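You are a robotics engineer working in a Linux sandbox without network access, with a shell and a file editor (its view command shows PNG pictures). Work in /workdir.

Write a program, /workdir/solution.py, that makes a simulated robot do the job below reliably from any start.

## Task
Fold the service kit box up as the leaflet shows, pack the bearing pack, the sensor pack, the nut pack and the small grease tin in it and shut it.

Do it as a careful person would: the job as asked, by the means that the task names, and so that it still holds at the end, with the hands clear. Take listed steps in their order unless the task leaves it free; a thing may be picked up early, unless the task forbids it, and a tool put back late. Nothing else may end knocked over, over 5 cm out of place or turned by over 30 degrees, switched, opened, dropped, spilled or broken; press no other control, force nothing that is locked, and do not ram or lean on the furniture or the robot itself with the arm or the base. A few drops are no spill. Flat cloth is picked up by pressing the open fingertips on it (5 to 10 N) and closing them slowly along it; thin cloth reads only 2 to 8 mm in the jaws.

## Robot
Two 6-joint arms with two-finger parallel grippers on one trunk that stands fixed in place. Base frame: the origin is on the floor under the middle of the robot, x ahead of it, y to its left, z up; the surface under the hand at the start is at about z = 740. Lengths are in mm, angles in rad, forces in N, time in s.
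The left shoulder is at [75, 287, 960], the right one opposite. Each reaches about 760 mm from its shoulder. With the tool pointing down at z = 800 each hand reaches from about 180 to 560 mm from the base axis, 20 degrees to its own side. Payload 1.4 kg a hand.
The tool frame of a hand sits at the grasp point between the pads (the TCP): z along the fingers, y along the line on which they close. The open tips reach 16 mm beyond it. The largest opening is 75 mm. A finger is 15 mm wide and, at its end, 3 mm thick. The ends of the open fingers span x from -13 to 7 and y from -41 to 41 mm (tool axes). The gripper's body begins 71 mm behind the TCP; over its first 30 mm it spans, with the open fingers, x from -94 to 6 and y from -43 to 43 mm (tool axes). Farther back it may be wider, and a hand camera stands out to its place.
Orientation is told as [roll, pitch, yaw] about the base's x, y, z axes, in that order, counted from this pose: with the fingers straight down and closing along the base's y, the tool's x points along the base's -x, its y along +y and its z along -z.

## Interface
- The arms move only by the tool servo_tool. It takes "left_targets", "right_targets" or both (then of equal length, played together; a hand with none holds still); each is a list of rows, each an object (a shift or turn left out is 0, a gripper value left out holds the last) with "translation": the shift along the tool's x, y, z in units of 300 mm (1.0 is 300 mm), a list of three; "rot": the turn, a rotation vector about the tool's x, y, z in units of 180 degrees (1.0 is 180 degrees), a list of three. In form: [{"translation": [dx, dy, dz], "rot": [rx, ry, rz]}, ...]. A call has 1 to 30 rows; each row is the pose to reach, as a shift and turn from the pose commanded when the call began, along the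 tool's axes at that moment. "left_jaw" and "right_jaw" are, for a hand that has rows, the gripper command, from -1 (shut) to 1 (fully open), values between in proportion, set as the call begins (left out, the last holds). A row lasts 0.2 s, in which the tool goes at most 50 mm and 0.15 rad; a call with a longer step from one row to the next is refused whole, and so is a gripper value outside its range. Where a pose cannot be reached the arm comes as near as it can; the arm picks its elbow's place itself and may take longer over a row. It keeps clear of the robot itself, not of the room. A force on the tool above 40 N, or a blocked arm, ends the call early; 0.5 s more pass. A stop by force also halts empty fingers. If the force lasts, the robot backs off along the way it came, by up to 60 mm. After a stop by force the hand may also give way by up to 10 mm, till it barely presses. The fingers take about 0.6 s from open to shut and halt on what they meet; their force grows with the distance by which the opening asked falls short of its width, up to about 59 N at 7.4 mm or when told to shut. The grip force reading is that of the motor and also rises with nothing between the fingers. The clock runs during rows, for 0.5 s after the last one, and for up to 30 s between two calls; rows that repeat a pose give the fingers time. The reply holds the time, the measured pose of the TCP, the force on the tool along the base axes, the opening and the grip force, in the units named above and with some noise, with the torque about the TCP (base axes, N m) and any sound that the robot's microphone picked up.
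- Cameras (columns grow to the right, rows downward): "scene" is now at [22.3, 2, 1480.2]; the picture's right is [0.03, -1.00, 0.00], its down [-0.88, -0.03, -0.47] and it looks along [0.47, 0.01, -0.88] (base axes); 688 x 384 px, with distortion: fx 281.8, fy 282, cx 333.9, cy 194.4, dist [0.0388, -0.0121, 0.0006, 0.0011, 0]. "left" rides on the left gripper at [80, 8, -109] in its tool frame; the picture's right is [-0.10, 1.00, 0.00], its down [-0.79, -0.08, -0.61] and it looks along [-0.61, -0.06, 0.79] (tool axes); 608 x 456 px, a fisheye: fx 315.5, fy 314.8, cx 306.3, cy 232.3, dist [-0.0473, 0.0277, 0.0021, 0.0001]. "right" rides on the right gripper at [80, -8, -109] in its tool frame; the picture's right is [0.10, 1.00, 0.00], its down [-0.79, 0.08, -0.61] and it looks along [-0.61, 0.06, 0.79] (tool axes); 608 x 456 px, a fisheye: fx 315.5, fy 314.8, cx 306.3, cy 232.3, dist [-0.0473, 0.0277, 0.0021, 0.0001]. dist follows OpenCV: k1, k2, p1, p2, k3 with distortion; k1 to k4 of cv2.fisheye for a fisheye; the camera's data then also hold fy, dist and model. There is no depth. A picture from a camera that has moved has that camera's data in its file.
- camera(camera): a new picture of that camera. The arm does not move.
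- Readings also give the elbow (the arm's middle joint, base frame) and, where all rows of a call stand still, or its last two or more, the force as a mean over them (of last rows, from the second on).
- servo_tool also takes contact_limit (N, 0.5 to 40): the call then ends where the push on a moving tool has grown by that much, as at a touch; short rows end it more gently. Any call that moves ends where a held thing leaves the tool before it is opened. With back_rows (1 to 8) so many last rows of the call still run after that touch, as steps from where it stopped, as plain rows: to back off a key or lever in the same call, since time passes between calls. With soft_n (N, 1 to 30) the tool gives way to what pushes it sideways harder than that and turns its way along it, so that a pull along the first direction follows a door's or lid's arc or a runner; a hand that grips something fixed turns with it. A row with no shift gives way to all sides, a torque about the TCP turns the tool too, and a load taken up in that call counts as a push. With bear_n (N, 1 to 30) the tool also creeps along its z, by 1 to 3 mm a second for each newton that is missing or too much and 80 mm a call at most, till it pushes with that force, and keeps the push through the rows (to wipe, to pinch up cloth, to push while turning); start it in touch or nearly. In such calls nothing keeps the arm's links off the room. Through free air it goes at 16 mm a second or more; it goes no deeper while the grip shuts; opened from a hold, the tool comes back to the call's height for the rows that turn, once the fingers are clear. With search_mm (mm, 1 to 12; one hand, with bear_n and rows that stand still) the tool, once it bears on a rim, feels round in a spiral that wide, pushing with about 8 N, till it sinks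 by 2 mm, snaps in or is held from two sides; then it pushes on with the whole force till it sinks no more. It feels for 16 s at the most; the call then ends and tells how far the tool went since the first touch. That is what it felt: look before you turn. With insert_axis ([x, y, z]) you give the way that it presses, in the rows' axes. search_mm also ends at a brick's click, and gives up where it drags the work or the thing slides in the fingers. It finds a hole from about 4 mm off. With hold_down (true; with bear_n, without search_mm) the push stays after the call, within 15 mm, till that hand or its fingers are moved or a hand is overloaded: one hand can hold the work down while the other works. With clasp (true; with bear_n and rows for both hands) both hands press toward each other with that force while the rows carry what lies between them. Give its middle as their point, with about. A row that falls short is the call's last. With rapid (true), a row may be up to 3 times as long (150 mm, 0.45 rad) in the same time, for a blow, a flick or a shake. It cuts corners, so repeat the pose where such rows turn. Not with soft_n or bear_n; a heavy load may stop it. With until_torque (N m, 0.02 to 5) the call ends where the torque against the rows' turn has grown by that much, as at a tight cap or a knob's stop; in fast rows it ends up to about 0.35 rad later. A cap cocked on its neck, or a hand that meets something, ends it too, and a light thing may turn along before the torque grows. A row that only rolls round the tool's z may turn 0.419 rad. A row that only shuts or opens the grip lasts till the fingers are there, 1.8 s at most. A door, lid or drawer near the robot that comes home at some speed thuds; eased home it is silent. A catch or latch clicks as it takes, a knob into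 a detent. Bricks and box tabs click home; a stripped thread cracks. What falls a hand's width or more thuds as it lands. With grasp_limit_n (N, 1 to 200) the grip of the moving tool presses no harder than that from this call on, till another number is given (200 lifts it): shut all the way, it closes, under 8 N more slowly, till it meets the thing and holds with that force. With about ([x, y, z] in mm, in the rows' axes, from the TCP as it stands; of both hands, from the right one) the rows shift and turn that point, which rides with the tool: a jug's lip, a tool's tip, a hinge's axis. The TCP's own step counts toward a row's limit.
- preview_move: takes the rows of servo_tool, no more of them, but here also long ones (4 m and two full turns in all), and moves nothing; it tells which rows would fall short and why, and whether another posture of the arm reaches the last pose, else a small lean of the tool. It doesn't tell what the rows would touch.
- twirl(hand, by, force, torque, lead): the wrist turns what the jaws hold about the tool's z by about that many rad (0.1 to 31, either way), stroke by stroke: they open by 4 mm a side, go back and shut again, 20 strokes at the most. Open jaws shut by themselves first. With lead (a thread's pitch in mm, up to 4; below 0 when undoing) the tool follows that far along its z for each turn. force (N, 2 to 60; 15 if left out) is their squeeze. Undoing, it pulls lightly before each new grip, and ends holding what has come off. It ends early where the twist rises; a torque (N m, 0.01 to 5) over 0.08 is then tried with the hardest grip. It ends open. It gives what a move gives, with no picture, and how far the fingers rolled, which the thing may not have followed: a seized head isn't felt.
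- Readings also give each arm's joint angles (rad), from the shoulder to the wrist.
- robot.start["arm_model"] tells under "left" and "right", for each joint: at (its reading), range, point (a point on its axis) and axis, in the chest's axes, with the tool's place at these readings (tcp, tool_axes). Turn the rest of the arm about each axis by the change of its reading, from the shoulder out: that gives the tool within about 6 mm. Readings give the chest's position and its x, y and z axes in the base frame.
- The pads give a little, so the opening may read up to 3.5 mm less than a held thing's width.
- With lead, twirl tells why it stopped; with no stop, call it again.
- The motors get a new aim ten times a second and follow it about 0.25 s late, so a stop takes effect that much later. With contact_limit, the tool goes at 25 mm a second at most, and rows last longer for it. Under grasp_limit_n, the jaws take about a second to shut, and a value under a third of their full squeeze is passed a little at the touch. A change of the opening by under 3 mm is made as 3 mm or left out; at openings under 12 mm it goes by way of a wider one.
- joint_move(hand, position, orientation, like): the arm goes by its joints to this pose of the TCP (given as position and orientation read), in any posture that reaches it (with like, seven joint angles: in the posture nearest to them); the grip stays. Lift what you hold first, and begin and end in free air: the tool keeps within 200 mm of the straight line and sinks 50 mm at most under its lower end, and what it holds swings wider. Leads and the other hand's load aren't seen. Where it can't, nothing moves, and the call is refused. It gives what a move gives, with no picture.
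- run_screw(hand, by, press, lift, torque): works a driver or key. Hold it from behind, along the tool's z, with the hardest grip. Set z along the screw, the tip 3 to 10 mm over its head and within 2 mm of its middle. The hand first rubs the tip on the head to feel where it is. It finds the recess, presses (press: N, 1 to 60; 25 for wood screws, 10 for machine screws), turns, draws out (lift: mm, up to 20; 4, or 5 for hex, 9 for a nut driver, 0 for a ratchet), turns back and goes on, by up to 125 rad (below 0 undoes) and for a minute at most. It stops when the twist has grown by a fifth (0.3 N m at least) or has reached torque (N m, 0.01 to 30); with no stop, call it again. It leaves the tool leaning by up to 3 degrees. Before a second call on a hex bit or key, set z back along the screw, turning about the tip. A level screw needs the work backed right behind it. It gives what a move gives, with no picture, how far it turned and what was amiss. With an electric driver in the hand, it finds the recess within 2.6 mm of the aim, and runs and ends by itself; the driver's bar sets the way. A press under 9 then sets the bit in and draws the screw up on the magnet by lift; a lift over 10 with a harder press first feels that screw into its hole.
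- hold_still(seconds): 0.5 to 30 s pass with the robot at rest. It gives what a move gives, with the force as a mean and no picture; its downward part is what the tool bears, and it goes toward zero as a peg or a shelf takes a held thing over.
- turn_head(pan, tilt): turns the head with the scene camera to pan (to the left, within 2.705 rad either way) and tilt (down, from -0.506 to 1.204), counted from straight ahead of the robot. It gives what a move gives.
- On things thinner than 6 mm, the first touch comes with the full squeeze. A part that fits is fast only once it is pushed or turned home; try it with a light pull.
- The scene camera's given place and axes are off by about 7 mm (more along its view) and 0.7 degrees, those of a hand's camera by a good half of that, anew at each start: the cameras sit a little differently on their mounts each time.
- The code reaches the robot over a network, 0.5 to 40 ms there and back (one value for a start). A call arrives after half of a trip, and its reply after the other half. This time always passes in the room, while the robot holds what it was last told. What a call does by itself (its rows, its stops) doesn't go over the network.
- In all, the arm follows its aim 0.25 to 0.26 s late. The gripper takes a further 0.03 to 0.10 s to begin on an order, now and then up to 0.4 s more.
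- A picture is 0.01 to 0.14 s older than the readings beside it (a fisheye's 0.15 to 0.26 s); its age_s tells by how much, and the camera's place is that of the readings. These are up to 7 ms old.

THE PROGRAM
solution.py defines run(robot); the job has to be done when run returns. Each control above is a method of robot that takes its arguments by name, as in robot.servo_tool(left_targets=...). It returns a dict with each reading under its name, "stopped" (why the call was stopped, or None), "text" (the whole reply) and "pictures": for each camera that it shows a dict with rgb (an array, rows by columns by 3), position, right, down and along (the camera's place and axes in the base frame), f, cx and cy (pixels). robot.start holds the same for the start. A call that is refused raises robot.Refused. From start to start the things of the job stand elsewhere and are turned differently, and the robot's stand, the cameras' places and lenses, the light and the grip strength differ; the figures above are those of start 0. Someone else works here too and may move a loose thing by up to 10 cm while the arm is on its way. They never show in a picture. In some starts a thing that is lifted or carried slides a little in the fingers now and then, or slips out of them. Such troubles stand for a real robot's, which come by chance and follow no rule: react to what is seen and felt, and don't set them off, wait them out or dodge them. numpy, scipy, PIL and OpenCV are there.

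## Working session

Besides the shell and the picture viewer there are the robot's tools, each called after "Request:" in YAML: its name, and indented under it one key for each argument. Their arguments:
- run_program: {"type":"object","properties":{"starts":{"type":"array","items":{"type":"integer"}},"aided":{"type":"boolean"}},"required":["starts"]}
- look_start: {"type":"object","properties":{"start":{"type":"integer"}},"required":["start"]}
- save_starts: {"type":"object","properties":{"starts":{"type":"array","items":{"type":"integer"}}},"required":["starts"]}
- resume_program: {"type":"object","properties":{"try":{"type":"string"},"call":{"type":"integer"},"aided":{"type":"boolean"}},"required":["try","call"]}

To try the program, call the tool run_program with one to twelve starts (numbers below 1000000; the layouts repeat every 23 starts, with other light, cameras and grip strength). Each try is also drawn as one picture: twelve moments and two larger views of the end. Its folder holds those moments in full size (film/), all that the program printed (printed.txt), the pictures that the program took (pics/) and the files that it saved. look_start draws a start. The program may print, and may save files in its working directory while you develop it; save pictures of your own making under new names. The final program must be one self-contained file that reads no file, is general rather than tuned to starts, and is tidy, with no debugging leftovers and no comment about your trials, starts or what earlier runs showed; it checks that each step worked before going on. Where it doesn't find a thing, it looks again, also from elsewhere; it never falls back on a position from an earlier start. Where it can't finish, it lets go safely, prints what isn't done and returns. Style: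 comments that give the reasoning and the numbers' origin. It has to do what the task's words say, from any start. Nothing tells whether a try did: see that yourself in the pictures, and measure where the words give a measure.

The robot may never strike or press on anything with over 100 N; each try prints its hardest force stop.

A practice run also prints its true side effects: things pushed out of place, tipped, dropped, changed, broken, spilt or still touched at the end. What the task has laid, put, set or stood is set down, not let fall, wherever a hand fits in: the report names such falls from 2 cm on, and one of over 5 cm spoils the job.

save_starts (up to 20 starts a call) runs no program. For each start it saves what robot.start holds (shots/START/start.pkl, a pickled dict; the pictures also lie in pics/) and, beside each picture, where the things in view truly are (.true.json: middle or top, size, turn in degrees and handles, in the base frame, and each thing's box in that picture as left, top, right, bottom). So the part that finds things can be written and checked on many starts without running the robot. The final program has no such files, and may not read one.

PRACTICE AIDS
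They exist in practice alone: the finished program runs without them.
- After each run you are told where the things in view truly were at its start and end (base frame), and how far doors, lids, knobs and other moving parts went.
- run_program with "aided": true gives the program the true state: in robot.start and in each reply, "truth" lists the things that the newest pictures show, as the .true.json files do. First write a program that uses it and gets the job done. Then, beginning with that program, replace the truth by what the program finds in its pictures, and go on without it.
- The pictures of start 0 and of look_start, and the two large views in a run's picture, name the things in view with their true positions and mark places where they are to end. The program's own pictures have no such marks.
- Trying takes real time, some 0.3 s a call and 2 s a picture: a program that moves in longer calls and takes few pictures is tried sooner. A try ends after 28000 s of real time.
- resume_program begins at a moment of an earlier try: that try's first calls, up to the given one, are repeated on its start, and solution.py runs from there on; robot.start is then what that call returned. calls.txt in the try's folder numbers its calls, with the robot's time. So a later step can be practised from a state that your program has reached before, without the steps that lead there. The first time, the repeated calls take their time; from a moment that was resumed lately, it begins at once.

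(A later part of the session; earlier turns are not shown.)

```bash
cd /workdir; cat src/e4_eyes.py src/f2_carry.py dev/probe.py dev/exp_once.py dev/exp_shut.py dev/mk.sh dev/lg.sh
```

```text
# ---------------------------------------------------------------- looking

class Eyes:
    """What is known of the scene, kept up to date from pictures."""

    def __init__(self, robot):
        self.robot, self.belief = robot, Belief()
        self.arms = Arms(robot, self.errors)
        self.items = {name: Item(name) for name in ITEMS}
        self.to_leaflet = self.from_edge = np.full(MAP.shape[:2], 1000.0)
        self.doubts, self.lost, self.pictures = {}, False, []
        self.table_colours, self.joints = {}, {}
        for camera, data in robot.start["pictures"].items():
            picture = Picture(camera, data, TABLE_COLOUR)
            self.table_colours[camera] = picture.table
            if camera in HANDS:
                self.belief.mount[camera] = camera_mount(picture, read_pose(robot.start, camera), self.arms.opening(camera))
                self.joints[camera] = self.arms.joints(camera)
        self.box = self.belief.box()

    def errors(self, hand):
        return self.belief.mean[ERRORS[hand]]

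    def other_gaps(self, balls):
        gaps = np.hypot(on_map(self.to_leaflet, balls), np.maximum(balls[:, 2] - TABLE - LEAFLET_HEIGHT, 0)) - balls[:, 3] - 8
        low = balls[:, 2] - balls[:, 3] < TABLE + ITEM_HEIGHT + 25
        for item in self.items.values() if low.any() else ():
            if item.pose is not None:
                gaps[low] = np.minimum(gaps[low], item.gaps(balls[low]))
        return gaps

    def picture(self, camera):
        picture = Picture(camera, self.robot.camera(camera=camera)["pictures"][camera], self.table_colours[camera])
        self.table_colours[camera] = picture.table
        slots = ERRORS[camera]
        if camera in HANDS:
            # What the arm's model misses changes with the posture: the tool's nudge may wander as the arm moves.
            picture.joints = self.arms.joints(camera)
            self.belief.loosen(slice(slots.stop - 6, slots.stop), 0.3 + min(np.linalg.norm(picture.joints - self.joints[camera]), 1) * 0.7)
            self.joints[camera] = picture.joints
        else:
            self.belief.loosen(slots, 0.1)
        picture.pose = self.belief.camera(picture, self.belief.mean)
        for hand in HANDS:
            picture.hide(arm_balls(hand, self.arms.joints(hand), self.arms.opening(hand), self.arms.pose(hand)))
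        return picture

    def survey(self):
        """Find the flat blank, the table and the leaflet from above; False if the blank is not seen."""
        picture = self.picture("scene")
        blank = patches(from_above(picture, picture.card, CARD) > 0.5)
        if not blank:
            return False
        # The blank's area has its middle 51 mm from the floor's.
        middle = MAP[blank[0]].mean(0)
        tries, fits = [], []
        for yaw in np.radians(np.arange(0, 360, 30)):
            place = np.append(middle - rz(yaw)[:2, 1] * 51, 200 * yaw)
            shift, score = locate(self.box.but(base=on_table(*place[:2], yaw)), [picture], (30, 30, 52), (7, 7, 7))
            tries.append((score, place + shift))
        # Turned end for end the blank covers nearly the same area: its outline decides.
        for _, place in sorted(tries, key=lambda entry: -entry[0])[:4]:
            belief = self.belief.copy()
            belief.assume(PLACE, place, (8, 8, 8))
            found = belief.align(picture, {})[1]
            fits.append((found.mean() if len(found) > 60 else 0, belief))
        share, belief = max(fits, key=lambda entry: entry[0])
        if share < 0.85:
            return False
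        self.belief, picture.pose = belief, belief.camera(picture, belief.mean)
        self.box = self.belief.box()
        return self.map_table(picture)

    def map_table(self, picture):
        green = from_above(picture, picture.has_hue("table", 0.25) & (picture.light > 70)) > 0.5
        top = np.zeros(MAP.shape[:2], np.uint8)
        parts = [part for part in patches(green) if part.sum() > 500]
        if not parts:
            return False
        cv2.fillConvexPoly(top, cv2.convexHull(np.argwhere(np.any(parts, 0))[:, ::-1].astype(np.int32)), 1)
        self.from_edge = distance_to(1 - top) - distance_to(top)
        # Whatever else is large on the table is taken to stand upright on all the table that it hides.
        other = (top > 0) & ~green & (distance_to(footprint(self.box)) > 12) & (from_above(picture, picture.seen) > 0.5)
        other = cv2.morphologyEx(other.astype(np.uint8), cv2.MORPH_OPEN, cv2.getStructuringElement(cv2.MORPH_ELLIPSE, (21, 21)))
        self.to_leaflet = distance_to(other) - 10
        self.find_items(picture, self.items.values())
        return True

    def find_items(self, picture, items, within=np.inf):
        """Note where the picture shows these items, within so many mm of where they were; gives those seen."""
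        seen, base = [], inverse(self.box.base)
        inside = (abs(MAP @ base[:2, :2].T + base[:2, 3]) < (85, 68)).all(2) & (self.box.angles["front"] > 80)
        for item in items:
            allowed = (self.from_edge > -10) & (self.to_leaflet > 0)
            if item.pose is not None:
                allowed &= np.linalg.norm(MAP - item.pose[:2, 3], axis=2) < within
            for cells, height in ((allowed & ~inside, 0), (allowed & inside, CARD)):
                pose = item.find(picture, cells, height) if cells.any() and item not in seen else None
                if pose is not None:
                    item.pose, item.packed = pose, on_map(inside, pose[None, :2, 3])[0] > 0.5
                    seen.append(item)
        return seen

    def expect(self, angles, base=None):
        """The box has been touched: it may have shifted, and these creases are now at about (angle, spread)."""
        self.pictures = []
        self.belief.loosen(ANGLES, 2 * (self.belief.mean[ANGLES] > 6))          # what lies flat stays flat
        if base is not None:
            self.belief.assume(PLACE, (*base[:2, 3], 200 * np.arctan2(base[1, 0], base[0, 0])), 7)
        self.belief.loosen(PLACE, (3, 3, 5))
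        for name, (angle, spread) in angles.items():
            self.belief.assume([ANGLES.start + CREASES.index(name)], angle, 4 if spread else 1)
            self.doubts.pop(name, None)
            if spread:
                self.doubts[name] = angle, spread
        self.box = self.belief.box()

    def agrees(self, picture, belief):
        """Adopt the belief, fitted to the picture, if the outline is mostly there; None if too little of it is in view.

        A panel whose outline is missing while the rest fits has its crease put in doubt.
        """
        doubts = dict(self.doubts)
        for _ in range(2):
            fitted = belief.copy()
            panels, found = fitted.align(picture, doubts)
            self.last = panels, found  # DEV
            missing = [name for i, name in enumerate(PANELS) if name in CREASES and np.sum(panels == i) >= 8 and found[panels == i].mean() < 0.3]
            if not missing or found.mean() < 0.45:
                break
            doubts.update({name: (self.box.angles[name], 15) for name in missing})
        if len(found) >= 15 and found.mean() > 0.7:
            self.belief, self.box, self.doubts = fitted, fitted.box(), doubts
            return True
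        picture.pose = self.belief.camera(picture, self.belief.mean)
        return None if len(found) < 15 else False

    def glance(self, camera):
        """Take a picture as the camera stands, and learn from it."""
        picture = self.picture(camera)
        self.belief.loosen(PLACE, 0.5)
        before = self.belief.copy()
        verdict = self.agrees(picture, before)
        if verdict is False:
            moved = before.copy()
            moved.assume(PLACE, moved.mean[PLACE] + locate(self.box, [picture], (112, 112, 120), (17, 17, 9))[0], (5, 5, 8))
            if self.agrees(picture, moved):
                verdict, before, self.pictures = True, moved, []
        self.lost = self.lost if verdict is None else not verdict
        if verdict is not False:
            self.pictures = self.pictures[-6:] + [picture]
        if verdict is not False and self.doubts:
            for name in [name for name in CREASES if name in self.doubts]:
                self.read_angle(name, before)
            if verdict:
                self.agrees(picture, before)
        return picture

    def read_angle(self, name, also):
        """Try all angles of a crease on the last pictures; the doubt ends when two or more leave only one."""
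        guess, spread = self.doubts[name]
        angles = np.arange(max(guess - 4 * spread, -40 if "ear" in name else -4), min(guess + 4 * spread, 115), 3.0)          # no crease keeps more
        for picture in self.pictures:
            picture.pose = self.belief.camera(picture, self.belief.mean)
        cost = sum(misfit(self.box, name, angles, picture) for picture in self.pictures) / 0.4 + np.log1p(((angles - guess) / spread) ** 2)
        odds = np.exp(cost.min() - cost)
        best = angles[cost.argmin()]
        near = abs(angles - best) < 7
        for belief in (self.belief, also):
            belief.assume([ANGLES.start + CREASES.index(name)], odds[near] @ angles[near] / odds[near].sum(), 3)
        self.box = self.belief.box()
        self.curve = angles, cost  # DEV
        if odds[near].sum() > 0.97 * odds.sum() and len(self.pictures) > 1:
            del self.doubts[name]


# ---------------------------------------------------------------- carrying the items

ITEM_GRIP = 12                     # N: several times an item's weight, and gentle on a carton
# Two rows of two in the box's frame, lengthwise: the fingers find room between the rows and at the walls.
SLOTS = {"nut pack": (41, 32), "bearing pack": (-36, 32), "small grease tin": (45, -24), "sensor pack": (-31, -26)}


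def grasps(item):
    """Ways to hold an item by two opposite sides: cost, the key in the item's frame, and the width between the pads."""
    ways = []
    for yaw in range(0, 360, 30 if item.round else 90):
        width = item.width if yaw % 180 == 0 else item.length
        # Leaning outward lengthens the reach; at 51 degrees the camera is just above the table.
        for lean in (0, -15, 15, -30, -44, -51) if width < 68 else ():
            R = rz(np.radians(yaw)) @ axes(-UP, (0, 1, 0)) @ ry(np.radians(lean))
            ahead = 7 * sin(abs(lean)) / cos(lean)
            for short in (0, 7, 16)[:1 if lean > -30 else 2 if item.round else 3]:
                tip = rz(np.radians(yaw))[:, 1] * np.sign(lean) * (ahead - short) + UP * (2 + 6 * sin(abs(lean)) + 4 * (lean < -50))
                ways.append((abs(lean) / 3 + short + (width - item.width), (key_at(np.eye(4), tip, R), width)))
    return ways


def pick_plan(box, pose, grasp, width):
    key, wide = Key(pose @ grasp.pose), min(width + 24, 75)
    touching = ["table"] + [name for name in PANELS if box.lies_flat(name)]
    steps = [Step(key.shifted(height * UP), wide, box, touching, exact=not height) for height in (75, 22, 0)]
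    return steps + [Step(key, width, box, touching, grip=ITEM_GRIP)]


def put_plan(box, pose, grasp, width, goal):
    """Carry it low, and high only where a wall is to be crossed: what slips out should not fall far."""
    touching = ["table"] + [name for name in PANELS if box.lies_flat(name)]
    way = [blend(pose, goal, s) for s in np.linspace(0, 1, int(separation(pose, goal)[0] / 35) + 2)]
    near = box.gaps(np.array([(*T[:2, 3], TABLE + 35, 75) for T in way]))[~among(touching)].min(0, initial=1) < 0
    over = ITEM_HEIGHT + 8 + 40 * (np.convolve(near, (1, 1, 0))[1:-1] > 0)

    def step(T, height, press=0, **manner):
        return Step(Key(raised(T @ grasp.pose, height), (0, 0, -press)), width, box, touching, grip=ITEM_GRIP, **manner)

    steps = [step(T, height, speed=90, spin=45) for T, height in zip(way, over)]
    steps += [step(goal, over[-1] - 6, exact=True), step(goal, 6), step(goal, -1, 3, speed=20)]
    steps += [Step(step(goal, height).key, width + 9, box, touching) for height in (0, over[-1] + 30)]
    return steps


def free_of(item, pose, others, margin):
    rim = np.column_stack([apply(pose, item.rim(0)), np.zeros(24)])
    return all(other.gaps(rim).min() > margin for other in others if other is not item and other.pose is not None)


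def slots(item, eyes):
    """Places in the box, with their cost: its own slot, or else wherever the other items have left room."""
    own, goals = np.array(SLOTS[item.name]), []
    for spot in [own] + [np.array((x, y)) for x in np.linspace(-1, 1, 7) * (77 - item.length / 2) for y in (-25, 3, 32)]:
        poses = [eyes.box.base @ frame((*spot, CARD), rz(np.radians(yaw))) for yaw in (range(0, 360, 30) if item.round else (90, 270))]
        if free_of(item, poses[0], eyes.items.values(), 5):
            goals += [(np.linalg.norm(spot - own) / 2, pose) for pose in poses]
    return goals


def spare_places(item, eyes, room):
    """Places on the table within easy reach, with their cost; `room` maps the distance from where the box will be."""
    goals = []
    for spot in MAP[::5, ::5].reshape(-1, 2):
        reach = min(np.linalg.norm(spot - shoulder(hand)[:2]) for hand in HANDS)
        way = np.linalg.norm(spot - item.pose[:2, 3])
        if 230 < reach < 590 and 40 < way < 450 and min(on_map(image, [spot])[0] for image in (room, eyes.from_edge)) > 20:
            for yaw in np.radians((0, 90)):
                pose = on_table(*spot, yaw)
                rim = apply(pose, item.rim(0))
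                margin = min(on_map(room, rim).min() + 15, on_map(eyes.from_edge, rim).min(), on_map(eyes.to_leaflet, rim).min() - 40)
                if margin > 15 and free_of(item, pose, eyes.items.values(), 25):
                    cost = way / 25 + max(reach - 480, 0) / 8 + max(35 - margin, 0) / 2
                    goals += [(cost, pose), (cost, pose @ frame(R=rz(np.pi)))]
    return sorted(goals, key=lambda goal: goal[0])[:60]


import pickle, time
np.set_printoptions(precision=1, suppress=True, linewidth=190)
NAMES = {"left side": "side-", "right side": "side+", "left front ear": "front ear-", "right front ear": "front ear+", "left back ear": "back ear-",
         "right back ear": "back ear+", "front wall": "front", "wall top": "top", "inner wall": "inner", "back wall": "back", "lid": "lid", "lid flap": "flap",
         "left lid wing": "wing-", "right lid wing": "wing+"}
SHORT = {n: "".join(w[0] for w in n.rstrip("+-").split()) + n[len(n.rstrip("+-")):] for n in CREASES}
SHORT["flap"] = "fl"; VERBOSE = []; LOG = []; TRUTH = {}; FRESH = {}


say = print
def print(*a):
    with open("log.txt", "a") as f: say(*a, file=f)


class Spy:
    """Passes calls on, keeps the truth of aided runs and logs pictures."""
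    def __init__(self, robot):
        self.robot, self.start, self.Refused, self.n, self.last = robot, robot.start, robot.Refused, 0, robot.start
        self.keep(robot.start)
        pickle.dump(dict(robot.start), open("start.pkl", "wb")); self.t0 = time.time()
    def keep(self, r):
        for t in r.get("truth", []): TRUTH[NAMES.get(t["name"].replace("service kit box ", ""), t["name"])] = t
        FRESH.clear(); FRESH.update({NAMES.get(t["name"].replace("service kit box ", ""), t["name"]): t for t in r.get("truth", [])})
        if "left_position" in r: self.last = r
    def __getattr__(self, name):
        def call(**k):
            r = getattr(self.robot, name)(**k); self.n += 1; self.keep(r); return r
        return call


def true_box():
    t = TRUTH.get("service kit box")
    return t and np.array([*t["centre"][:2], t["yaw"]])


_picture = Eyes.picture
def picture(self, camera):
    before = pickle.dumps((self.belief.mean, self.belief.cover, self.belief.mount, self.doubts, self.joints, len(self.pictures)))
    p = _picture(self, camera); self.count = getattr(self, "count", 0) + 1
    data = dict(p.data, rgb=cv2.imencode(".png", p.data["rgb"])[1])
    with open("log.pkl", "ab") as f: pickle.dump((camera, data, {k: v for k, v in self.arms.reply.items() if k != "pictures"}, dict(TRUTH), set(FRESH), before), f)
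    return p
Eyes.picture = picture
_glance = Eyes.glance
def glance(self, camera):
    doubts = list(self.doubts); T0 = inverse(self.box.base) @ self.arms.pose(camera) if camera in HANDS else None
    p = _glance(self, camera); f = self.last[1]; m = self.belief.mean[PLACE]; t = true_box()
    o = f"  #{self.count} {camera[0]} {self.arms.reply['time_s']:.0f}s {f.sum()}/{len(f)}{' LOST' * self.lost}"
    if T0 is not None: o += f" d{(inverse(self.box.base) @ self.arms.pose(camera) - T0)[:3, 3]}"
    if t is not None: o += f" e[{m[0] - t[0]:.0f} {m[1] - t[1]:.0f} {(np.degrees(m[2] / 200) - t[2] + 180) % 360 - 180:.0f}]"
    o += "".join(f" {SHORT[n]}={self.box.angles[n]:.0f}{'?' * (n in self.doubts)}" + (f"({FRESH[n]['now']:.0f})" if n in FRESH else "") for n in CREASES
                 if n in doubts or n in self.doubts or (n in FRESH and abs(FRESH[n]["now"] - self.box.angles[n]) > 6))
    LOG.append(o)
    if self.lost or re.search(r"=", o): print(o)
    return p
Eyes.glance = glance
def note(self, tag, hand=None):
    o = f"{tag} {self.arms.reply['time_s']:.0f}s call {self.robot.n} " + " ".join(f"{SHORT[n]}={FRESH[n]['now']:.0f}" for n in CREASES if n in FRESH and abs(FRESH[n]["now"] - self.box.angles[n]) > 4)
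    if hand:
        B = inverse(self.box.base);k = self.arms.key[hand];r = self.arms.reply
        o += f" | {hand[0]} {apply(B @ self.arms.pose(hand), k.point)} want {apply(B @ k.pose, k.point)} F {turn(B, r[hand + '_contact_force'])} w {r[hand + '_opening']} {r[hand + '_gripper_force']}"
    print(o)
Eyes.note = note


def snapshot(job):
    e, a = job.eyes, job.arms
    state = dict(belief=(e.belief.mean, e.belief.cover, e.belief.mount), maps=(e.to_leaflet.astype(np.float16), e.from_edge.astype(np.float16)), tc=e.table_colours, joints=e.joints,
                 items={n: (i.pose, i.packed) for n, i in e.items.items()}, arms=(a.command, a.goal, a.play, a.trim, a.jaw, a.clicks, {k: v for k, v in a.reply.items() if k != "pictures"}),
                 grip=job.space.grip, locked=job.locked, n=job.robot.n, truth=dict(TRUTH))
    with open(f"state_{job.robot.n}.pkl", "wb") as f: pickle.dump(state, f)


def restore(robot, state):
    job = Job.__new__(Job); e = job.eyes = Eyes.__new__(Eyes); a = job.arms = e.arms = Arms.__new__(Arms)
    job.robot = e.robot = a.robot = robot; e.belief = Belief(); e.belief.mean, e.belief.cover, e.belief.mount = state["belief"]; e.box = e.belief.box()
    e.to_leaflet, e.from_edge = (m.astype(np.float32) for m in state["maps"]); e.table_colours, e.joints = state["tc"], state["joints"]
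    e.items = {name: Item(name) for name in ITEMS}; e.doubts, e.lost, e.pictures = {}, False, []
    for n, i in e.items.items(): i.pose, i.packed = state["items"][n]
    a.command, a.goal, a.play, a.trim, a.jaw, a.clicks, a.reply = state["arms"]; a.errors, a.carrying = e.errors, False
    a.key = {h: Key(a.pose(h)) for h in HANDS}
    job.space = Space(a, e); job.space.grip = state["grip"]; job.locked, job.attempts = state["locked"], Counter(resumed=1); robot.n = state["n"]; TRUTH.update(state["truth"])
    return job


def wrap(name):
    plain = getattr(Job, name)
    def method(self, *a):
        snapshot(self)
        if name == "advance" and any(STOP_AT and re.search(STOP_AT, str(w)) for w in a[0]): raise Defeat("stop here")
        print(f"-- {name} call {self.robot.n} {self.arms.reply['time_s']:.0f}s real {time.time() - self.robot.t0:.0f}s box {self.eyes.belief.mean[PLACE] * (1, 1, 0.2865)}")
        return plain(self, *a)
    setattr(Job, name, method)
wrap("advance"); wrap("carry")
STATE = None; STOP_AT = None


def run(robot):
    import base64, zlib, traceback
    robot = Spy(robot)
    job = restore(robot, pickle.loads(zlib.decompress(base64.b64decode(STATE)))) if STATE else Job(robot)
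    try:
        job.run(); say("DONE")
    except Exception as x:
        say("FAILED", repr(x), "" if isinstance(x, Defeat) else traceback.format_exc()[-900:])
    open("glances.txt", "w").write("\n".join(LOG))
    say(f"end call {robot.n} {job.arms.reply['time_s']:.0f}s real {time.time() - robot.t0:.0f}s cpu {time.process_time():.0f}s")
VERBOSE += [1, 1]
def note(self, tag, hand=None):
    B = inverse(self.box.base);k = self.arms.key[hand];r = self.arms.reply
    print(tag, hand[0], " ".join(f"{SHORT[n]}={FRESH[n]['now']:.0f}" for n in WATCH if n in FRESH), apply(B @ self.arms.pose(hand), k.point), apply(B @ k.pose, k.point), turn(B, k.force), turn(B, r[hand + '_contact_force']), r[hand + '_opening'])
Eyes.note = note
def once(self):
    self.advance(self.folds_left())
Job.run = once
WATCH = ["wing-", "lid"]
HIDDEN.update({"side+": 90, "side-": 90, "front": 90, "top": 80, "inner": 100, "front ear+": 90, "front ear-": 90, "back ear+": 87, "back ear-": 87, "wing-": 92, "wing+": 98})
def run(robot, d=None):
    WATCH[:] = ["flap", "lid", "back"]
    eyes, arms, space, f = setup(robot)
    def did(**k):
        if d: d.set(**k)
        eyes.look()
    if d: did(flap=67, back=24, lid=12)
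    VERBOSE.append(1)
    f.shut(); did(); arms.wait(20); did()
# mk.sh [run call] : builds solution.py, with the state of that run at that call for resuming
cd /workdir; cat src/a_*.py src/b_*.py src/c_*.py src/d_*.py src/e[1-4]_*.py src/f_fold.py src/f2_carry.py src/g_job.py > dev/all.py; cat dev/all.py dev/probe.py dev/exp.py > solution.py
if [ -n "$1" ]; then python3 -c "
import base64,zlib
print('STATE =',base64.b64encode(zlib.compress(open('runs/$1/state_$2.pkl','rb').read())))" >> solution.py; fi
python3 -m pyflakes solution.py 2>/dev/null | head
# lg.sh run [from-regex] [lines] [width]: the log without the advance lines
f=/workdir/runs/$1/log.txt
awk -v p="${2:-.}" '$0~p{s=1} s' $f | sed -E 's/^-- (advance|carry) call ([0-9]+) ([0-9]+s) real [0-9]+s box/-- \2 \3/; s/ d\[[^]]*\]//; s/ of the / /; s/np.float64//g; s/ +/ /g' | head -${3:-40} | cut -c1-${4:-170}
```

```bash
cd /workdir; cat src/f_fold.py
```

```text
# ---------------------------------------------------------------- the ways to fold

TORQUE = 1.25                      # N mm that a mm of crease resists with while it is being folded
SET = 0.58                         # the share of a fold that stays once it has been held for some seconds

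# Where a hand may hold the blank down: panel, cost (the nearer to the floor the better), place in the flat blank.
HOLDING_SPOTS = [(name, cost, (x, y)) for name, cost, y in (("floor", 0, -35), ("floor", 0, 35), ("front", 2, -102), ("back", 2, 102),
                                                            ("inner", 6, -158), ("lid", 6, 170)) for x in (0, -50, 50)]
LID_SPOTS = [("lid", cost, (x, y)) for cost, y in ((0, 190), (3, 160)) for x in (0, -40, 40)]


def crease_length(name):
    panel = PANELS[name]
    p = apply(inverse(panel.crease), np.column_stack([panel.outline, np.zeros(len(panel.outline))]))
    return np.ptp(p[p[:, 0] < 0.5, 1])


def across(elevation, sign, lean=0):
    """In a crease's frame: fingers that point at the crease from this elevation and close across it."""
    return axes((-cos(elevation), 0, -sin(elevation)), (0, sign, 0)) @ ry(np.radians(lean))


def against(key, way, box, names, opening=0):
    """Shift a key along `way` to where its fingers just touch these panels, coming from that way."""
    balls = place_balls(key.pose, hand_balls("left", opening)[:2 * len(FINGER)])
    shift = 60.0
    for _ in range(12):
        gap = box.gaps(balls + np.append(way * shift, 0))[among(names)].min()
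        shift -= gap
        if gap < 0.3 or shift < -10:
            break
    return key.shifted(way * shift)


def flank_slope(R, outward):
    """By how many degrees the flank of the shut fingers that faces against `outward` looks upward."""
    near, far = (turn(frame(R=R), [(x, y, z) for x in (6, back) for y in (-thick, thick)]) for z, thick, back in ((16, 3, -6), (0, 5.3, -18)))
    run = (far @ outward).min() - (near @ outward).min()
    return np.degrees(np.arctan2(run, 16 * -R[2, 2]))


def polar(radius, angle):
    """A vector in a crease's frame."""
    return np.array([radius * cos(angle), 0, radius * sin(angle)])


def stages(start, end, step):
    return np.linspace(start, end, int(abs(end - start) / step) + 2)


def push(box, name, along, R, effort=1.0, finger=0.0):
    """Fingers that push a panel round a level crease: by its edge while it is low, later on its face."""
    C, family = box.crease(name, along), [name] if name.startswith("side") else with_children(name)
    corners = apply(inverse(C), np.vstack([box.corners(other) for other in family if other == name or box.angles[other] < 50])) * (1, 0, 1)
    edge = turn(C, corners[np.linalg.norm(corners, axis=1).argmax()])
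    span, out = np.linalg.norm(edge), unit(edge)
    normal, level = np.cross(C[:3, 1], out), np.cross(C[:3, 1], UP)
    rise = np.degrees(np.arctan2(out[2], out @ level)) % 360
    face = np.clip((rise - 60) / 30, 0, 1)
    radius = span - face * np.clip(0.3 * span, 17, 45)
    tip = C[:3, 3] + radius * out + (1 - face) * 17 * R[:, 2]
    tip[2] = max(tip[2], TABLE + 4)
    key = against(key_at(np.eye(4), tip, R, (0, finger, TIP)), level if rise < 90 else normal, box, family, 2 * abs(finger))
    # Friction lifts the edge only while the fingers also push toward the crease.
    slant = np.clip(rise + flank_slope(R, level) + 15, 28, 90)
    lift = TORQUE * crease_length(name) / radius
    # More than 3 N would buckle the front at its inner wall's crease.
    force = -effort * lift * normal - (1 - face) * max(lift * cos(slant) / sin(slant), (3 if name == "front" else 6) * cos(rise)) * out
    return Step(key.pushing(force), 2 * abs(finger), box, with_children(name) + ["table"], speed=25 if span < 120 else 45,
                steer=-normal if effort else None)


def push_plan(box, name, top, along, R, finger=0.0):
    start = box.angles[name]
    steps = [push(box.but({name: angle}), name, along, R, float(angle > start), finger) for angle in stages(start, top, 15)]
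    beside = Step(steps[0].key.shifted(17 * box.crease(name)[:3, 0]), steps[0].opening, box, ["table"])
    touch = Step(steps[0].key.pushing((0, 0, 0)), steps[0].opening, box, steps[0].touching, speed=25)
    return [drawn_out(beside, 50), beside, touch] + steps


class Work:
    """An operation on the box.

    Its options are pairs of a cost and the arguments of one way to plan it. `places` are where the box may be
    put for it, the best first: y and yaw (degrees) at which the arms' reach and joint limits allow it.
    """
    spots, locked = HOLDING_SPOTS, False

    def __init__(self, name, places=()):
        self.name, self.places = name, places

    def __str__(self):
        return f"{type(self).__name__.lower()} of the {self.name}"

    def holds(self, eyes, box, steps, hand):
        """The options of the hand that holds the box down meanwhile, and the steps that it has to leave room for."""
        boxes = [step.box for step in steps[::max(len(steps) // 3, 1)] + steps[-1:]]
        return [(cost + extra, (spot, R, boxes)) for name, extra, spot in self.spots
                if all(later.lies_flat(name) for later in boxes) and on_map(eyes.from_edge, apply(box.base, [(*spot, 0)]))[0] > 20
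                for cost, R in leanings(np.eye(4), (0.5, SIGN[hand], 0), 30)], steps[::2] + steps[-1:]

    def hold_plan(self, box, spot, R, boxes):
        """Shut fingertips pressing on a panel that lies on the table."""
        key = key_at(box.base, (*spot, CARD + 1), box.base[:3, :3].T @ R, force=(0, 0, -20))
        flat = [name for name in PANELS if boxes[0].lies_flat(name)] + ["table"]
        return ([Step(key.shifted(-65 * R[:, 2]), 0, box)] + [Step(key.shifted(z * UP), 0, box, flat) for z in (6, 2, -2)] +
                [Step(key, 0, later, flat) for later in boxes])

    def act(self, space, hand, steps):
        return space.perform(hand, steps)


class Pinch(Work):
    """Lift a panel that lies flat: one fingertip presses beside its crease, the other pinches its edge."""
    spots = None

    def length(self):
        return PANELS[self.name].length + (PANELS["inner"].length if self.name == "top" else 0)

    def options(self, eyes, box):
        reach, options = crease_length(self.name) / 2 - 30, []
        for along in (0, -reach, reach):
            crease, edge, beyond = on_map(eyes.from_edge, apply(box.crease(self.name, along), [(x, 0, 0) for x in (-5, self.length(), self.length() + 12)]))
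            # The outer fingertip must not catch on the table's edge: it stands on the table, or the card overhangs.
            risk = 3 * max(8 - max(beyond, -edge), 0)
            options += [(abs(along) / 30 + risk + abs(lean) + (38 - top) * 1.5, (along, sign, lean, top)) for sign in (1, -1)
                        for lean in (0, -15, 15, -30, 30) for top in (38, 33, 28, 23) if crease > 10]
        return options

    def plan(self, box, along, sign, lean, top):
        name = self.name
        C, start = box.crease(name, along), box.angles[name] + (box.angles["inner"] if name == "top" else 0)
        corner = -6 * np.sign(lean)
        lead = max(start, 0) + 4.5           # by this the panel is ahead of the line between the fingertips
        span = self.length() * cos(lead)
        weight = 26 if start < 8 else 20
        touching = ["table", PANELS[name].parent] + with_children(name)

        def step(z, tilt, opening, press=0, inward=0.0, **manner):
            inward *= np.clip((35 - tilt) / 20, 0, 1) * (1 if start < 8 else 0.6)
            key = key_at(C, (-5, 0, z), across(90 + tilt, sign, lean), (corner, -sign * opening / 2, TIP), (-inward * press, 0, -press))
            return Step(key, opening, box.but({name: tilt + lead}), touching, **manner)

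        wide = span + 14
        steps = [step(40, -4.5, wide), step(7, -4.5, wide), step(0, -4.5, wide, 1, speed=12), step(0, -4.5, wide, weight, speed=12),
                 step(0, -4.5, wide, weight, 0.31, speed=12), step(0, -4.5, span + 2, weight, 0.31, grip=11)]
        steps += [step(0, tilt, span + 1, weight, 0.31, grip=11, spin=5) for tilt in np.linspace(-4.5, top, 4)[1:]]
        steps[-1].hold = 8
        steps += [Step(steps[-1].key.pushing((0, 0, -press)), 75, steps[-1].box, touching) for press in (10, 0)]
        return steps + [drawn_out(steps[-1], 50, box)]

    def outcome(self, box):
        return {"inner" if self.name == "top" else self.name: (15, 10)}


class Sweep(Work):
    """Push a panel whose edge is off the table so far past its place that it stays there when it springs back."""
    TOPS = {"side": 150, "front": 90, "wing": 152, "back": 90}

    def __init__(self, name, places):
        super().__init__(name, places)
        self.top, self.spots = self.TOPS[name.rstrip("+-")], LID_SPOTS if name.startswith("wing") else HOLDING_SPOTS

    def options(self, eyes, box):
        reach = crease_length(self.name) / 2 - 25
        outward = box.crease(self.name)[:3, 0]
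        return [(cost + abs(along) / 30 + max(-flank_slope(R, outward), 0), (along, R))
                for along in (0, -reach, reach) for cost, R in leanings(np.eye(4), -outward, 15)]

    def plan(self, box, along, R):
        steps = push_plan(box, self.name, self.top, along, R)
        steps[-1].hold = 10
        # The way back ends where the panel no longer follows.
        steps += [Step(step.key.pushing((0, 0, 0)), 0, step.box, step.touching) for step in steps[-2:2:-1]
                  if step.box.angles[self.name] > SET * self.top - 15]
        return steps + [drawn_out(steps[-1], 55)]

    def outcome(self, box):
        return {"front": {"front": (42, 15), "inner": (30, 15)}, "back": {"back": (33, 12), "lid": (13, 8)}}.get(
            self.name, {self.name: (SET * self.top, 25)})


class Twist(Work):
    """Fingers that reach down along an ear's upright crease, hold the ear by its faces and turn it in."""

    def options(self, eyes, box):
        return [(abs(lean) / 2 + 2 * (150 - top) + i, (top, sign, lean, upright))
                for sign in (1, -1) for lean in (0, -12, 12, -24, 24) for top in (150, 142, 134) for i, upright in enumerate((89, 80))]

    def plan(self, box, top, sign, lean, upright):
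        name, side = self.name, PANELS[self.name].parent
        start, held = box.angles[name], box.but({side: upright})
        down, radius = -np.sign(box.crease(name)[2, 1]), PANELS[name].length - (9 if sign > 0 else 16)

        def step(shape, angle, opening, **manner):
            R = held.crease(name, fold=angle)[:3, :3] @ axes((0, down, 0), (sign, 0, 0)) @ ry(np.radians(lean))
            key = key_at(np.eye(4), apply(shape.crease(name, fold=angle), (radius, down * 4, 0)), R)
            return Step(key, opening, shape.but({name: angle}), [name], **manner)

        wide = 30 + abs(upright - box.angles[side]) / 2
        steps = [step(box, start, wide), step(held, start, wide)] + [step(held, angle, 3, grip=40) for angle in stages(start, top, 25)]
        steps[-1].hold = 12
        rest = min(SET * top, 90)
        steps += [step(held, rest, 3, grip=40), step(box, rest, 3, grip=40), step(box, rest, 24)]
        return [drawn_out(steps[0], 45)] + steps + [drawn_out(steps[-1], 45)]

    def outcome(self, box):
        return {self.name: (84, 25)}


class Roll(Work):
    """Open fingers astride the front wall: the leading one rolls the inner wall over, the other backs the front."""

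    def options(self, eyes, box):
        return [(abs(along - 40) / 2, (along, sign)) for along in (40, 30, 50, 58) for sign in (1, -1)]

    def plan(self, box, along, sign):
        start, top, inner = (box.angles[name] for name in ("front", "top", "inner"))
        C, family = box.crease("front", sign * along), with_children("front")
        touching, wide = family + ["front ear+", "front ear-"], 52

        def on_wall(front, top, over):
            """The spot on the inner wall that the leading fingertip keeps to."""
            return (polar(PANELS["front"].length, front) + polar(PANELS["top"].length, front + top) + polar(34, front + over) +
                    polar(CARD / 2, front + over - 90))

        def step(front, top, over, force, tilt=36, opening=wide):
            key = key_at(C, on_wall(front, top, over), across(90 - tilt, sign), (0, -sign * opening / 2, TIP), force)
            return Step(key, opening, box.but({"front": front, "top": top, "inner": over - top}), touching, speed=25)

        steps = []
        for angle in np.linspace(start, 90, 3):
            steps.append(step(angle, top, top + inner, polar(2.2 * (angle - start) / (90 - start + 1), angle + 90)))
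            steps[-1].key = against(steps[-1].key, C[:3, 0], steps[-1].box, family, wide).pushing(steps[-1].key.force)
        steps = [Step(steps[0].key.shifted(turn(C, shift)), wide, box) for shift in ((30, 0, 40), (10, 0, 0))] + steps
        steps += [step(90, 12, over, polar(3.5, 180 + over)) for over in np.linspace(top + inner, 90, 4)[1:]]
        backing = np.array([CARD / 2, 0, 22])
        for top, over, press, squeeze in ((12, 100, 12, 0), (15, 120, 16, 4), (25, 140, 14, 7), (45, 160, 12, 8), (60, 180, 12, 9)):
            line = on_wall(90, top, over) - backing
            tilt = np.clip(np.degrees(np.arctan2(line[2], -line[0])) - (over - 100) / 10, -5, 36)
            steps.append(step(90, top, over, (0, 0, -press), tilt, np.linalg.norm(line)))
            steps[-1].opening -= squeeze
        done = steps[-1].box.but({"top": 90, "inner": 90, "side+": 90, "side-": 90})

        def seat(lean, height, press, opening=10, grip=8):
            key = key_at(C, (-3.4, 0, height), across(90, sign, lean), (-6, 0, TIP))
            return Step(Key(key.pose, (0, 0, -press), (-85, 0, -71)), opening, done, touching + ["body", "side+", "side-"], speed=20, grip=grip)

        steps += [seat(0, 19, 0), seat(12, 9, 5), seat(24, 9, 10), seat(26, 9, 20), seat(20, 9, 0), seat(20, 9, 0, 26, None)]
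        return steps + [seat(0, 75, 0, 26, None)]

    def act(self, space, hand, steps):
        arms, clicks = space.arms, space.arms.clicks
        space.perform(hand, steps[:8])
        for step in steps[8:13]:
            space.perform(hand, [step])
            space.eyes.note("roll", hand)  # DEV
            if arms.lag(hand)[2] < -20:
                raise Trouble("the inner wall has jammed")
        if not 6 < arms.opening(hand) < 17:
            raise Trouble("the two walls are not between the fingers")
        if space.perform(hand, steps[13:-3]):
            for press in (25, 29, 33, 37, 41):
                if arms.clicks >= clicks + 2 or arms.opening(hand) < 5 or not arms.move(rest=4, **{hand: steps[-4].key.pushing((0, 0, -press))}):
                    break
                space.eyes.note(f"seat {press}", hand)  # DEV
        self.locked = arms.clicks > clicks
        return space.perform(hand, steps[-3:])

    def outcome(self, box):
        if not self.locked:
            return {"front": (55, 20), "top": (30, 10), "inner": (70, 25)}
        return {"front": (90, 0), "top": (80, 0), "inner": (100, 0), **{name + end: (90, 0) for name in ("side", "front ear") for end in "+-"}}


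class Bend(Work):
    """Fingers that hold the flap by its faces and turn it; the lid leans back as far as the wrist needs."""

    def options(self, eyes, box):
        return [((118 - top) * 2 + (50 - low) / 4 + abs(lean) / 3 + abs(along - 30) / 10, (top, low, along * sign, sign, lean))
                for top in (118, 110) for low in (45, 30, 15, 2) for along in (30, 0, 50) for sign in (1, -1) for lean in (0, -15, 15, -30)]

    def plan(self, box, top, low, along, sign, lean):
        back, start = box.angles["back"], box.angles["flap"]

        def step(share, angle, opening, **manner):
            shape = box.but({"back": back + share * min(low - back, 0), "flap": angle})
            key = key_at(shape.crease("flap", along, angle), (14, 0, 0), across(0, sign, lean))
            return Step(key, opening, shape, ["flap", "lid"], **manner)

        steps = [step(0, start, 30)] + [step(share, start + share * (top - start), 3, grip=45) for share in np.linspace(0, 1, 6)]
        steps[-1].hold = 12
        steps += [step(0.6, SET * top, 3, grip=45), step(0.6, SET * top, 26)]
        return [drawn_out(steps[0], 50)] + steps + [drawn_out(steps[-1], 50)]

    def outcome(self, box):
        return {"back": (box.angles["back"] - 7, 6), "flap": (67, 15)}


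def way_to(box, goal, share=1.0):
    """The box on its way to a place. It turns with its long lid on the robot's side, away from the leaflet."""
    start, end = (np.array([*T[:2, 3], (np.arctan2(T[1, 0], T[0, 0]) + np.pi / 2) % (2 * np.pi) - np.pi / 2]) for T in (box.base, goal))
    count = int(share * np.linalg.norm((end - start) * (1, 1, 200)) / 40) + 2
    return [box.but(base=on_table(*place)) for place in np.linspace(start, start + share * (end - start), count)]


class Drag(Work):
    """Fingers that take a standing wall by its faces and slide the box to a place, or a part of the way."""
    spots = None

    def __init__(self, goal):
        super().__init__("box")
        self.goal = goal

    def options(self, eyes, box):
        return [(60 * (1 - share) + abs(lean) / 3 + abs(along) / 15, (name, along, sign, lean, share))
                for name in SIDES if box.angles[name] > 55 for along in (0, -40, 40) for sign in (1, -1)
                for lean in (0, -15, 15, -30, 30) for share in (1, 0.6, 0.3)]

    def plan(self, box, name, along, sign, lean, share):
        # Leant inward a little, a loose wall keeps the floor on the table.
        angle = box.angles[name]
        held = np.clip(90, angle, angle + 5)

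        def step(shape, angle, opening, lift=0, **manner):
            key = key_at(shape.crease(name, along, angle), (PANELS[name].length - 22, 0, 0), across(0, sign, lean))
            return Step(key.shifted(lift * UP), opening, shape, [name], **manner)

        way = way_to(box, self.goal, share)
        steps = [step(box, angle, 34), step(box, angle, 3, grip=25)] + [step(shape, held, 3, 2, grip=25, spin=20) for shape in way]
        steps += [step(way[-1], angle, 3, grip=25, spin=20, exact=True), step(way[-1], angle, 26)]
        return [drawn_out(steps[0], 50)] + steps + [drawn_out(steps[-1], 50)]

    def outcome(self, box):
        return {}


class Shut(Work):
    """Open fingers: the leading one pushes the lid over, and the other comes to stand behind the back wall."""
    LATE = 8                       # so many of its last steps come after the other hand has left the front wall

    def options(self, eyes, box):
        return [(abs(lean) / 3, (sign, lean)) for sign in (1, -1) for lean in (0, -12, 12, -24, 24)]

    def plan(self, box, sign, lean):
        upright, half = box.but({"back": 90}), 35
        C = box.crease("back")

        def tilted(tilt):
            return C[:3, :3] @ across(90 - tilt, sign, lean)

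        def step(angle, tilt=None, press=0.0):
            shape = upright.but({"lid": angle, "flap": box.angles["flap"] if angle < 66 else 100})
            lid = shape.crease("lid", fold=angle)
            point, radius = (-6 * np.sign(lean), -sign * half, TIP), 55
            if tilt is None:
                # The rear fingertip stays 2 mm behind the wall and 18 mm under the hinge.
                rear = apply(inverse(lid), apply(shape.crease("lid"), (-18, 0, -CARD / 2 - 2)))
                radius = rear[0] + np.sqrt(4 * half ** 2 - (rear[2] + CARD / 2) ** 2)
                tilt = 90 - angle + np.degrees(np.arcsin((rear[2] + CARD / 2) / (2 * half)))
            key = key_at(np.eye(4), apply(lid, (radius, 0, -CARD / 2)), tilted(tilt), point, press * lid[:3, 2])
            return Step(key, 2 * half, shape, ["lid", "back"], speed=35, exact=not press)

        steps = push_plan(box, "back", 90, 0, tilted(32), -sign * half)
        steps += [push(upright.but({"lid": max(box.angles["lid"], 15)}), "lid", 0, tilted(32), 1.0, -sign * half)]
        steps += [step(30, 32), step(45, 36), step(58), step(69), step(73), step(77), step(83), step(90), step(90, press=8), step(90)]
        return steps + [drawn_out(steps[-1], 100)]

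    def holds(self, eyes, box, steps, hand):
        steps = steps[:-self.LATE][-3:]
        return [(abs(lean) / 2 + abs(along) / 10 + abs(elevation - 42), (along, sign, lean, elevation, [step.box for step in steps[1:]]))
                for along in (0, -30, 30) for sign in (1, -1) for lean in (0, -15, 15) for elevation in (42, 35)], steps

    def hold_plan(self, box, along, sign, lean, elevation, boxes):
        """Slightly open fingers astride the front wall's upper edge: one presses on its top, one backs its face."""
        C, touching, half = box.crease("front", along), with_children("front"), 5
        key = key_at(C, (2 - 2 * half * sin(elevation), 0, 53), across(elevation, sign, lean), (-6 * np.sign(lean), -sign * half, TIP))
        beside, above = (Step(key.shifted(turn(C, shift)), 2 * half, box, touching, speed=25) for shift in ((10, 0, 4), (0, 0, 3)))
        return [drawn_out(beside, 45), beside, above] + [Step(key.pushing((0, 0, -12)), 2 * half, later, touching, speed=25) for later in boxes]

    def tuck_plan(self, box, along, sign, lean):
        """Shut fingertips on the flap's face draw the lid down, and bend the flap in before it meets the front wall."""
        back, start = box.angles["back"], box.angles["flap"]
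        high = 180 - back - box.angles["lid"]

        def step(slope, angle, dip, radius=30):
            shape = box.but({"back": 89, "lid": 91 - slope, "flap": angle}) if angle > start else box
            F = shape.crease("flap", along, angle)
            R = box.crease("front")[:3, :3] @ across(dip, sign, lean)
            key = against(key_at(np.eye(4), apply(F, (radius, 0, 0)), R), -F[:3, 2], shape, ["flap"])
            return Step(key, 0, shape, ["flap", "lid"] + with_children("front"), speed=20, exact=True)

        steps = [step(high, start, 42), step(high, 85, 38), step(high, 104, 34), step(21, 104, 34), step(17, 104, 34), step(13, 102, 34, 27)]
        away = Step(steps[-1].key.shifted(turn(box.base, (0, -22, 6))), 0, steps[-1].box, ["flap"])
        return [drawn_out(steps[0], 50), drawn_out(steps[0], 10)] + steps + [away, drawn_out(away, 50)]

    def act(self, space, hand, steps):
        arms, eyes, other = space.arms, space.eyes, OTHER[hand]
        early, late = steps[:-self.LATE], steps[-self.LATE:]
        space.perform(hand, early)
        space.withdraw(other)
        eyes.expect({"back": (90, 3), "lid": (58, 6), "flap": (eyes.box.angles["flap"], 6)})
        eyes.glance(other)
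        options = [(abs(lean) / 2 + abs(along) / 10, (along, sign, lean)) for along in (0, -20, 20) for sign in (1, -1) for lean in (0, -15, 15)]
        choice = space.choose(other, options, partial(self.tuck_plan, eyes.box), space.swept(hand, early[-1:] + late[:3]))
        if choice is None:
            raise Trouble("the flap cannot be reached")
        tuck = space.approach(other, self.tuck_plan, choice[1])
        space.perform(other, tuck[:5])
        for lid, finger in zip(late[:3], tuck[5:8]):
            arms.move(20, **{hand: lid.key, other: finger.key})
            arms.settle(hand)
            arms.settle(other)
            eyes.note("in", other)  # DEV
        space.perform(hand, late[3:4])
        space.perform(other, tuck[-2:])
        eyes.expect({"lid": (83, 4), "flap": (90, 20)})
        eyes.glance(other)
        if eyes.box.angles["flap"] < 75:
            raise Trouble("the flap has missed the box")
        return space.perform(hand, late[4:])

    def outcome(self, box):
        return {"back": (89, 5), "lid": (92, 12), "flap": (88, 8)}
```

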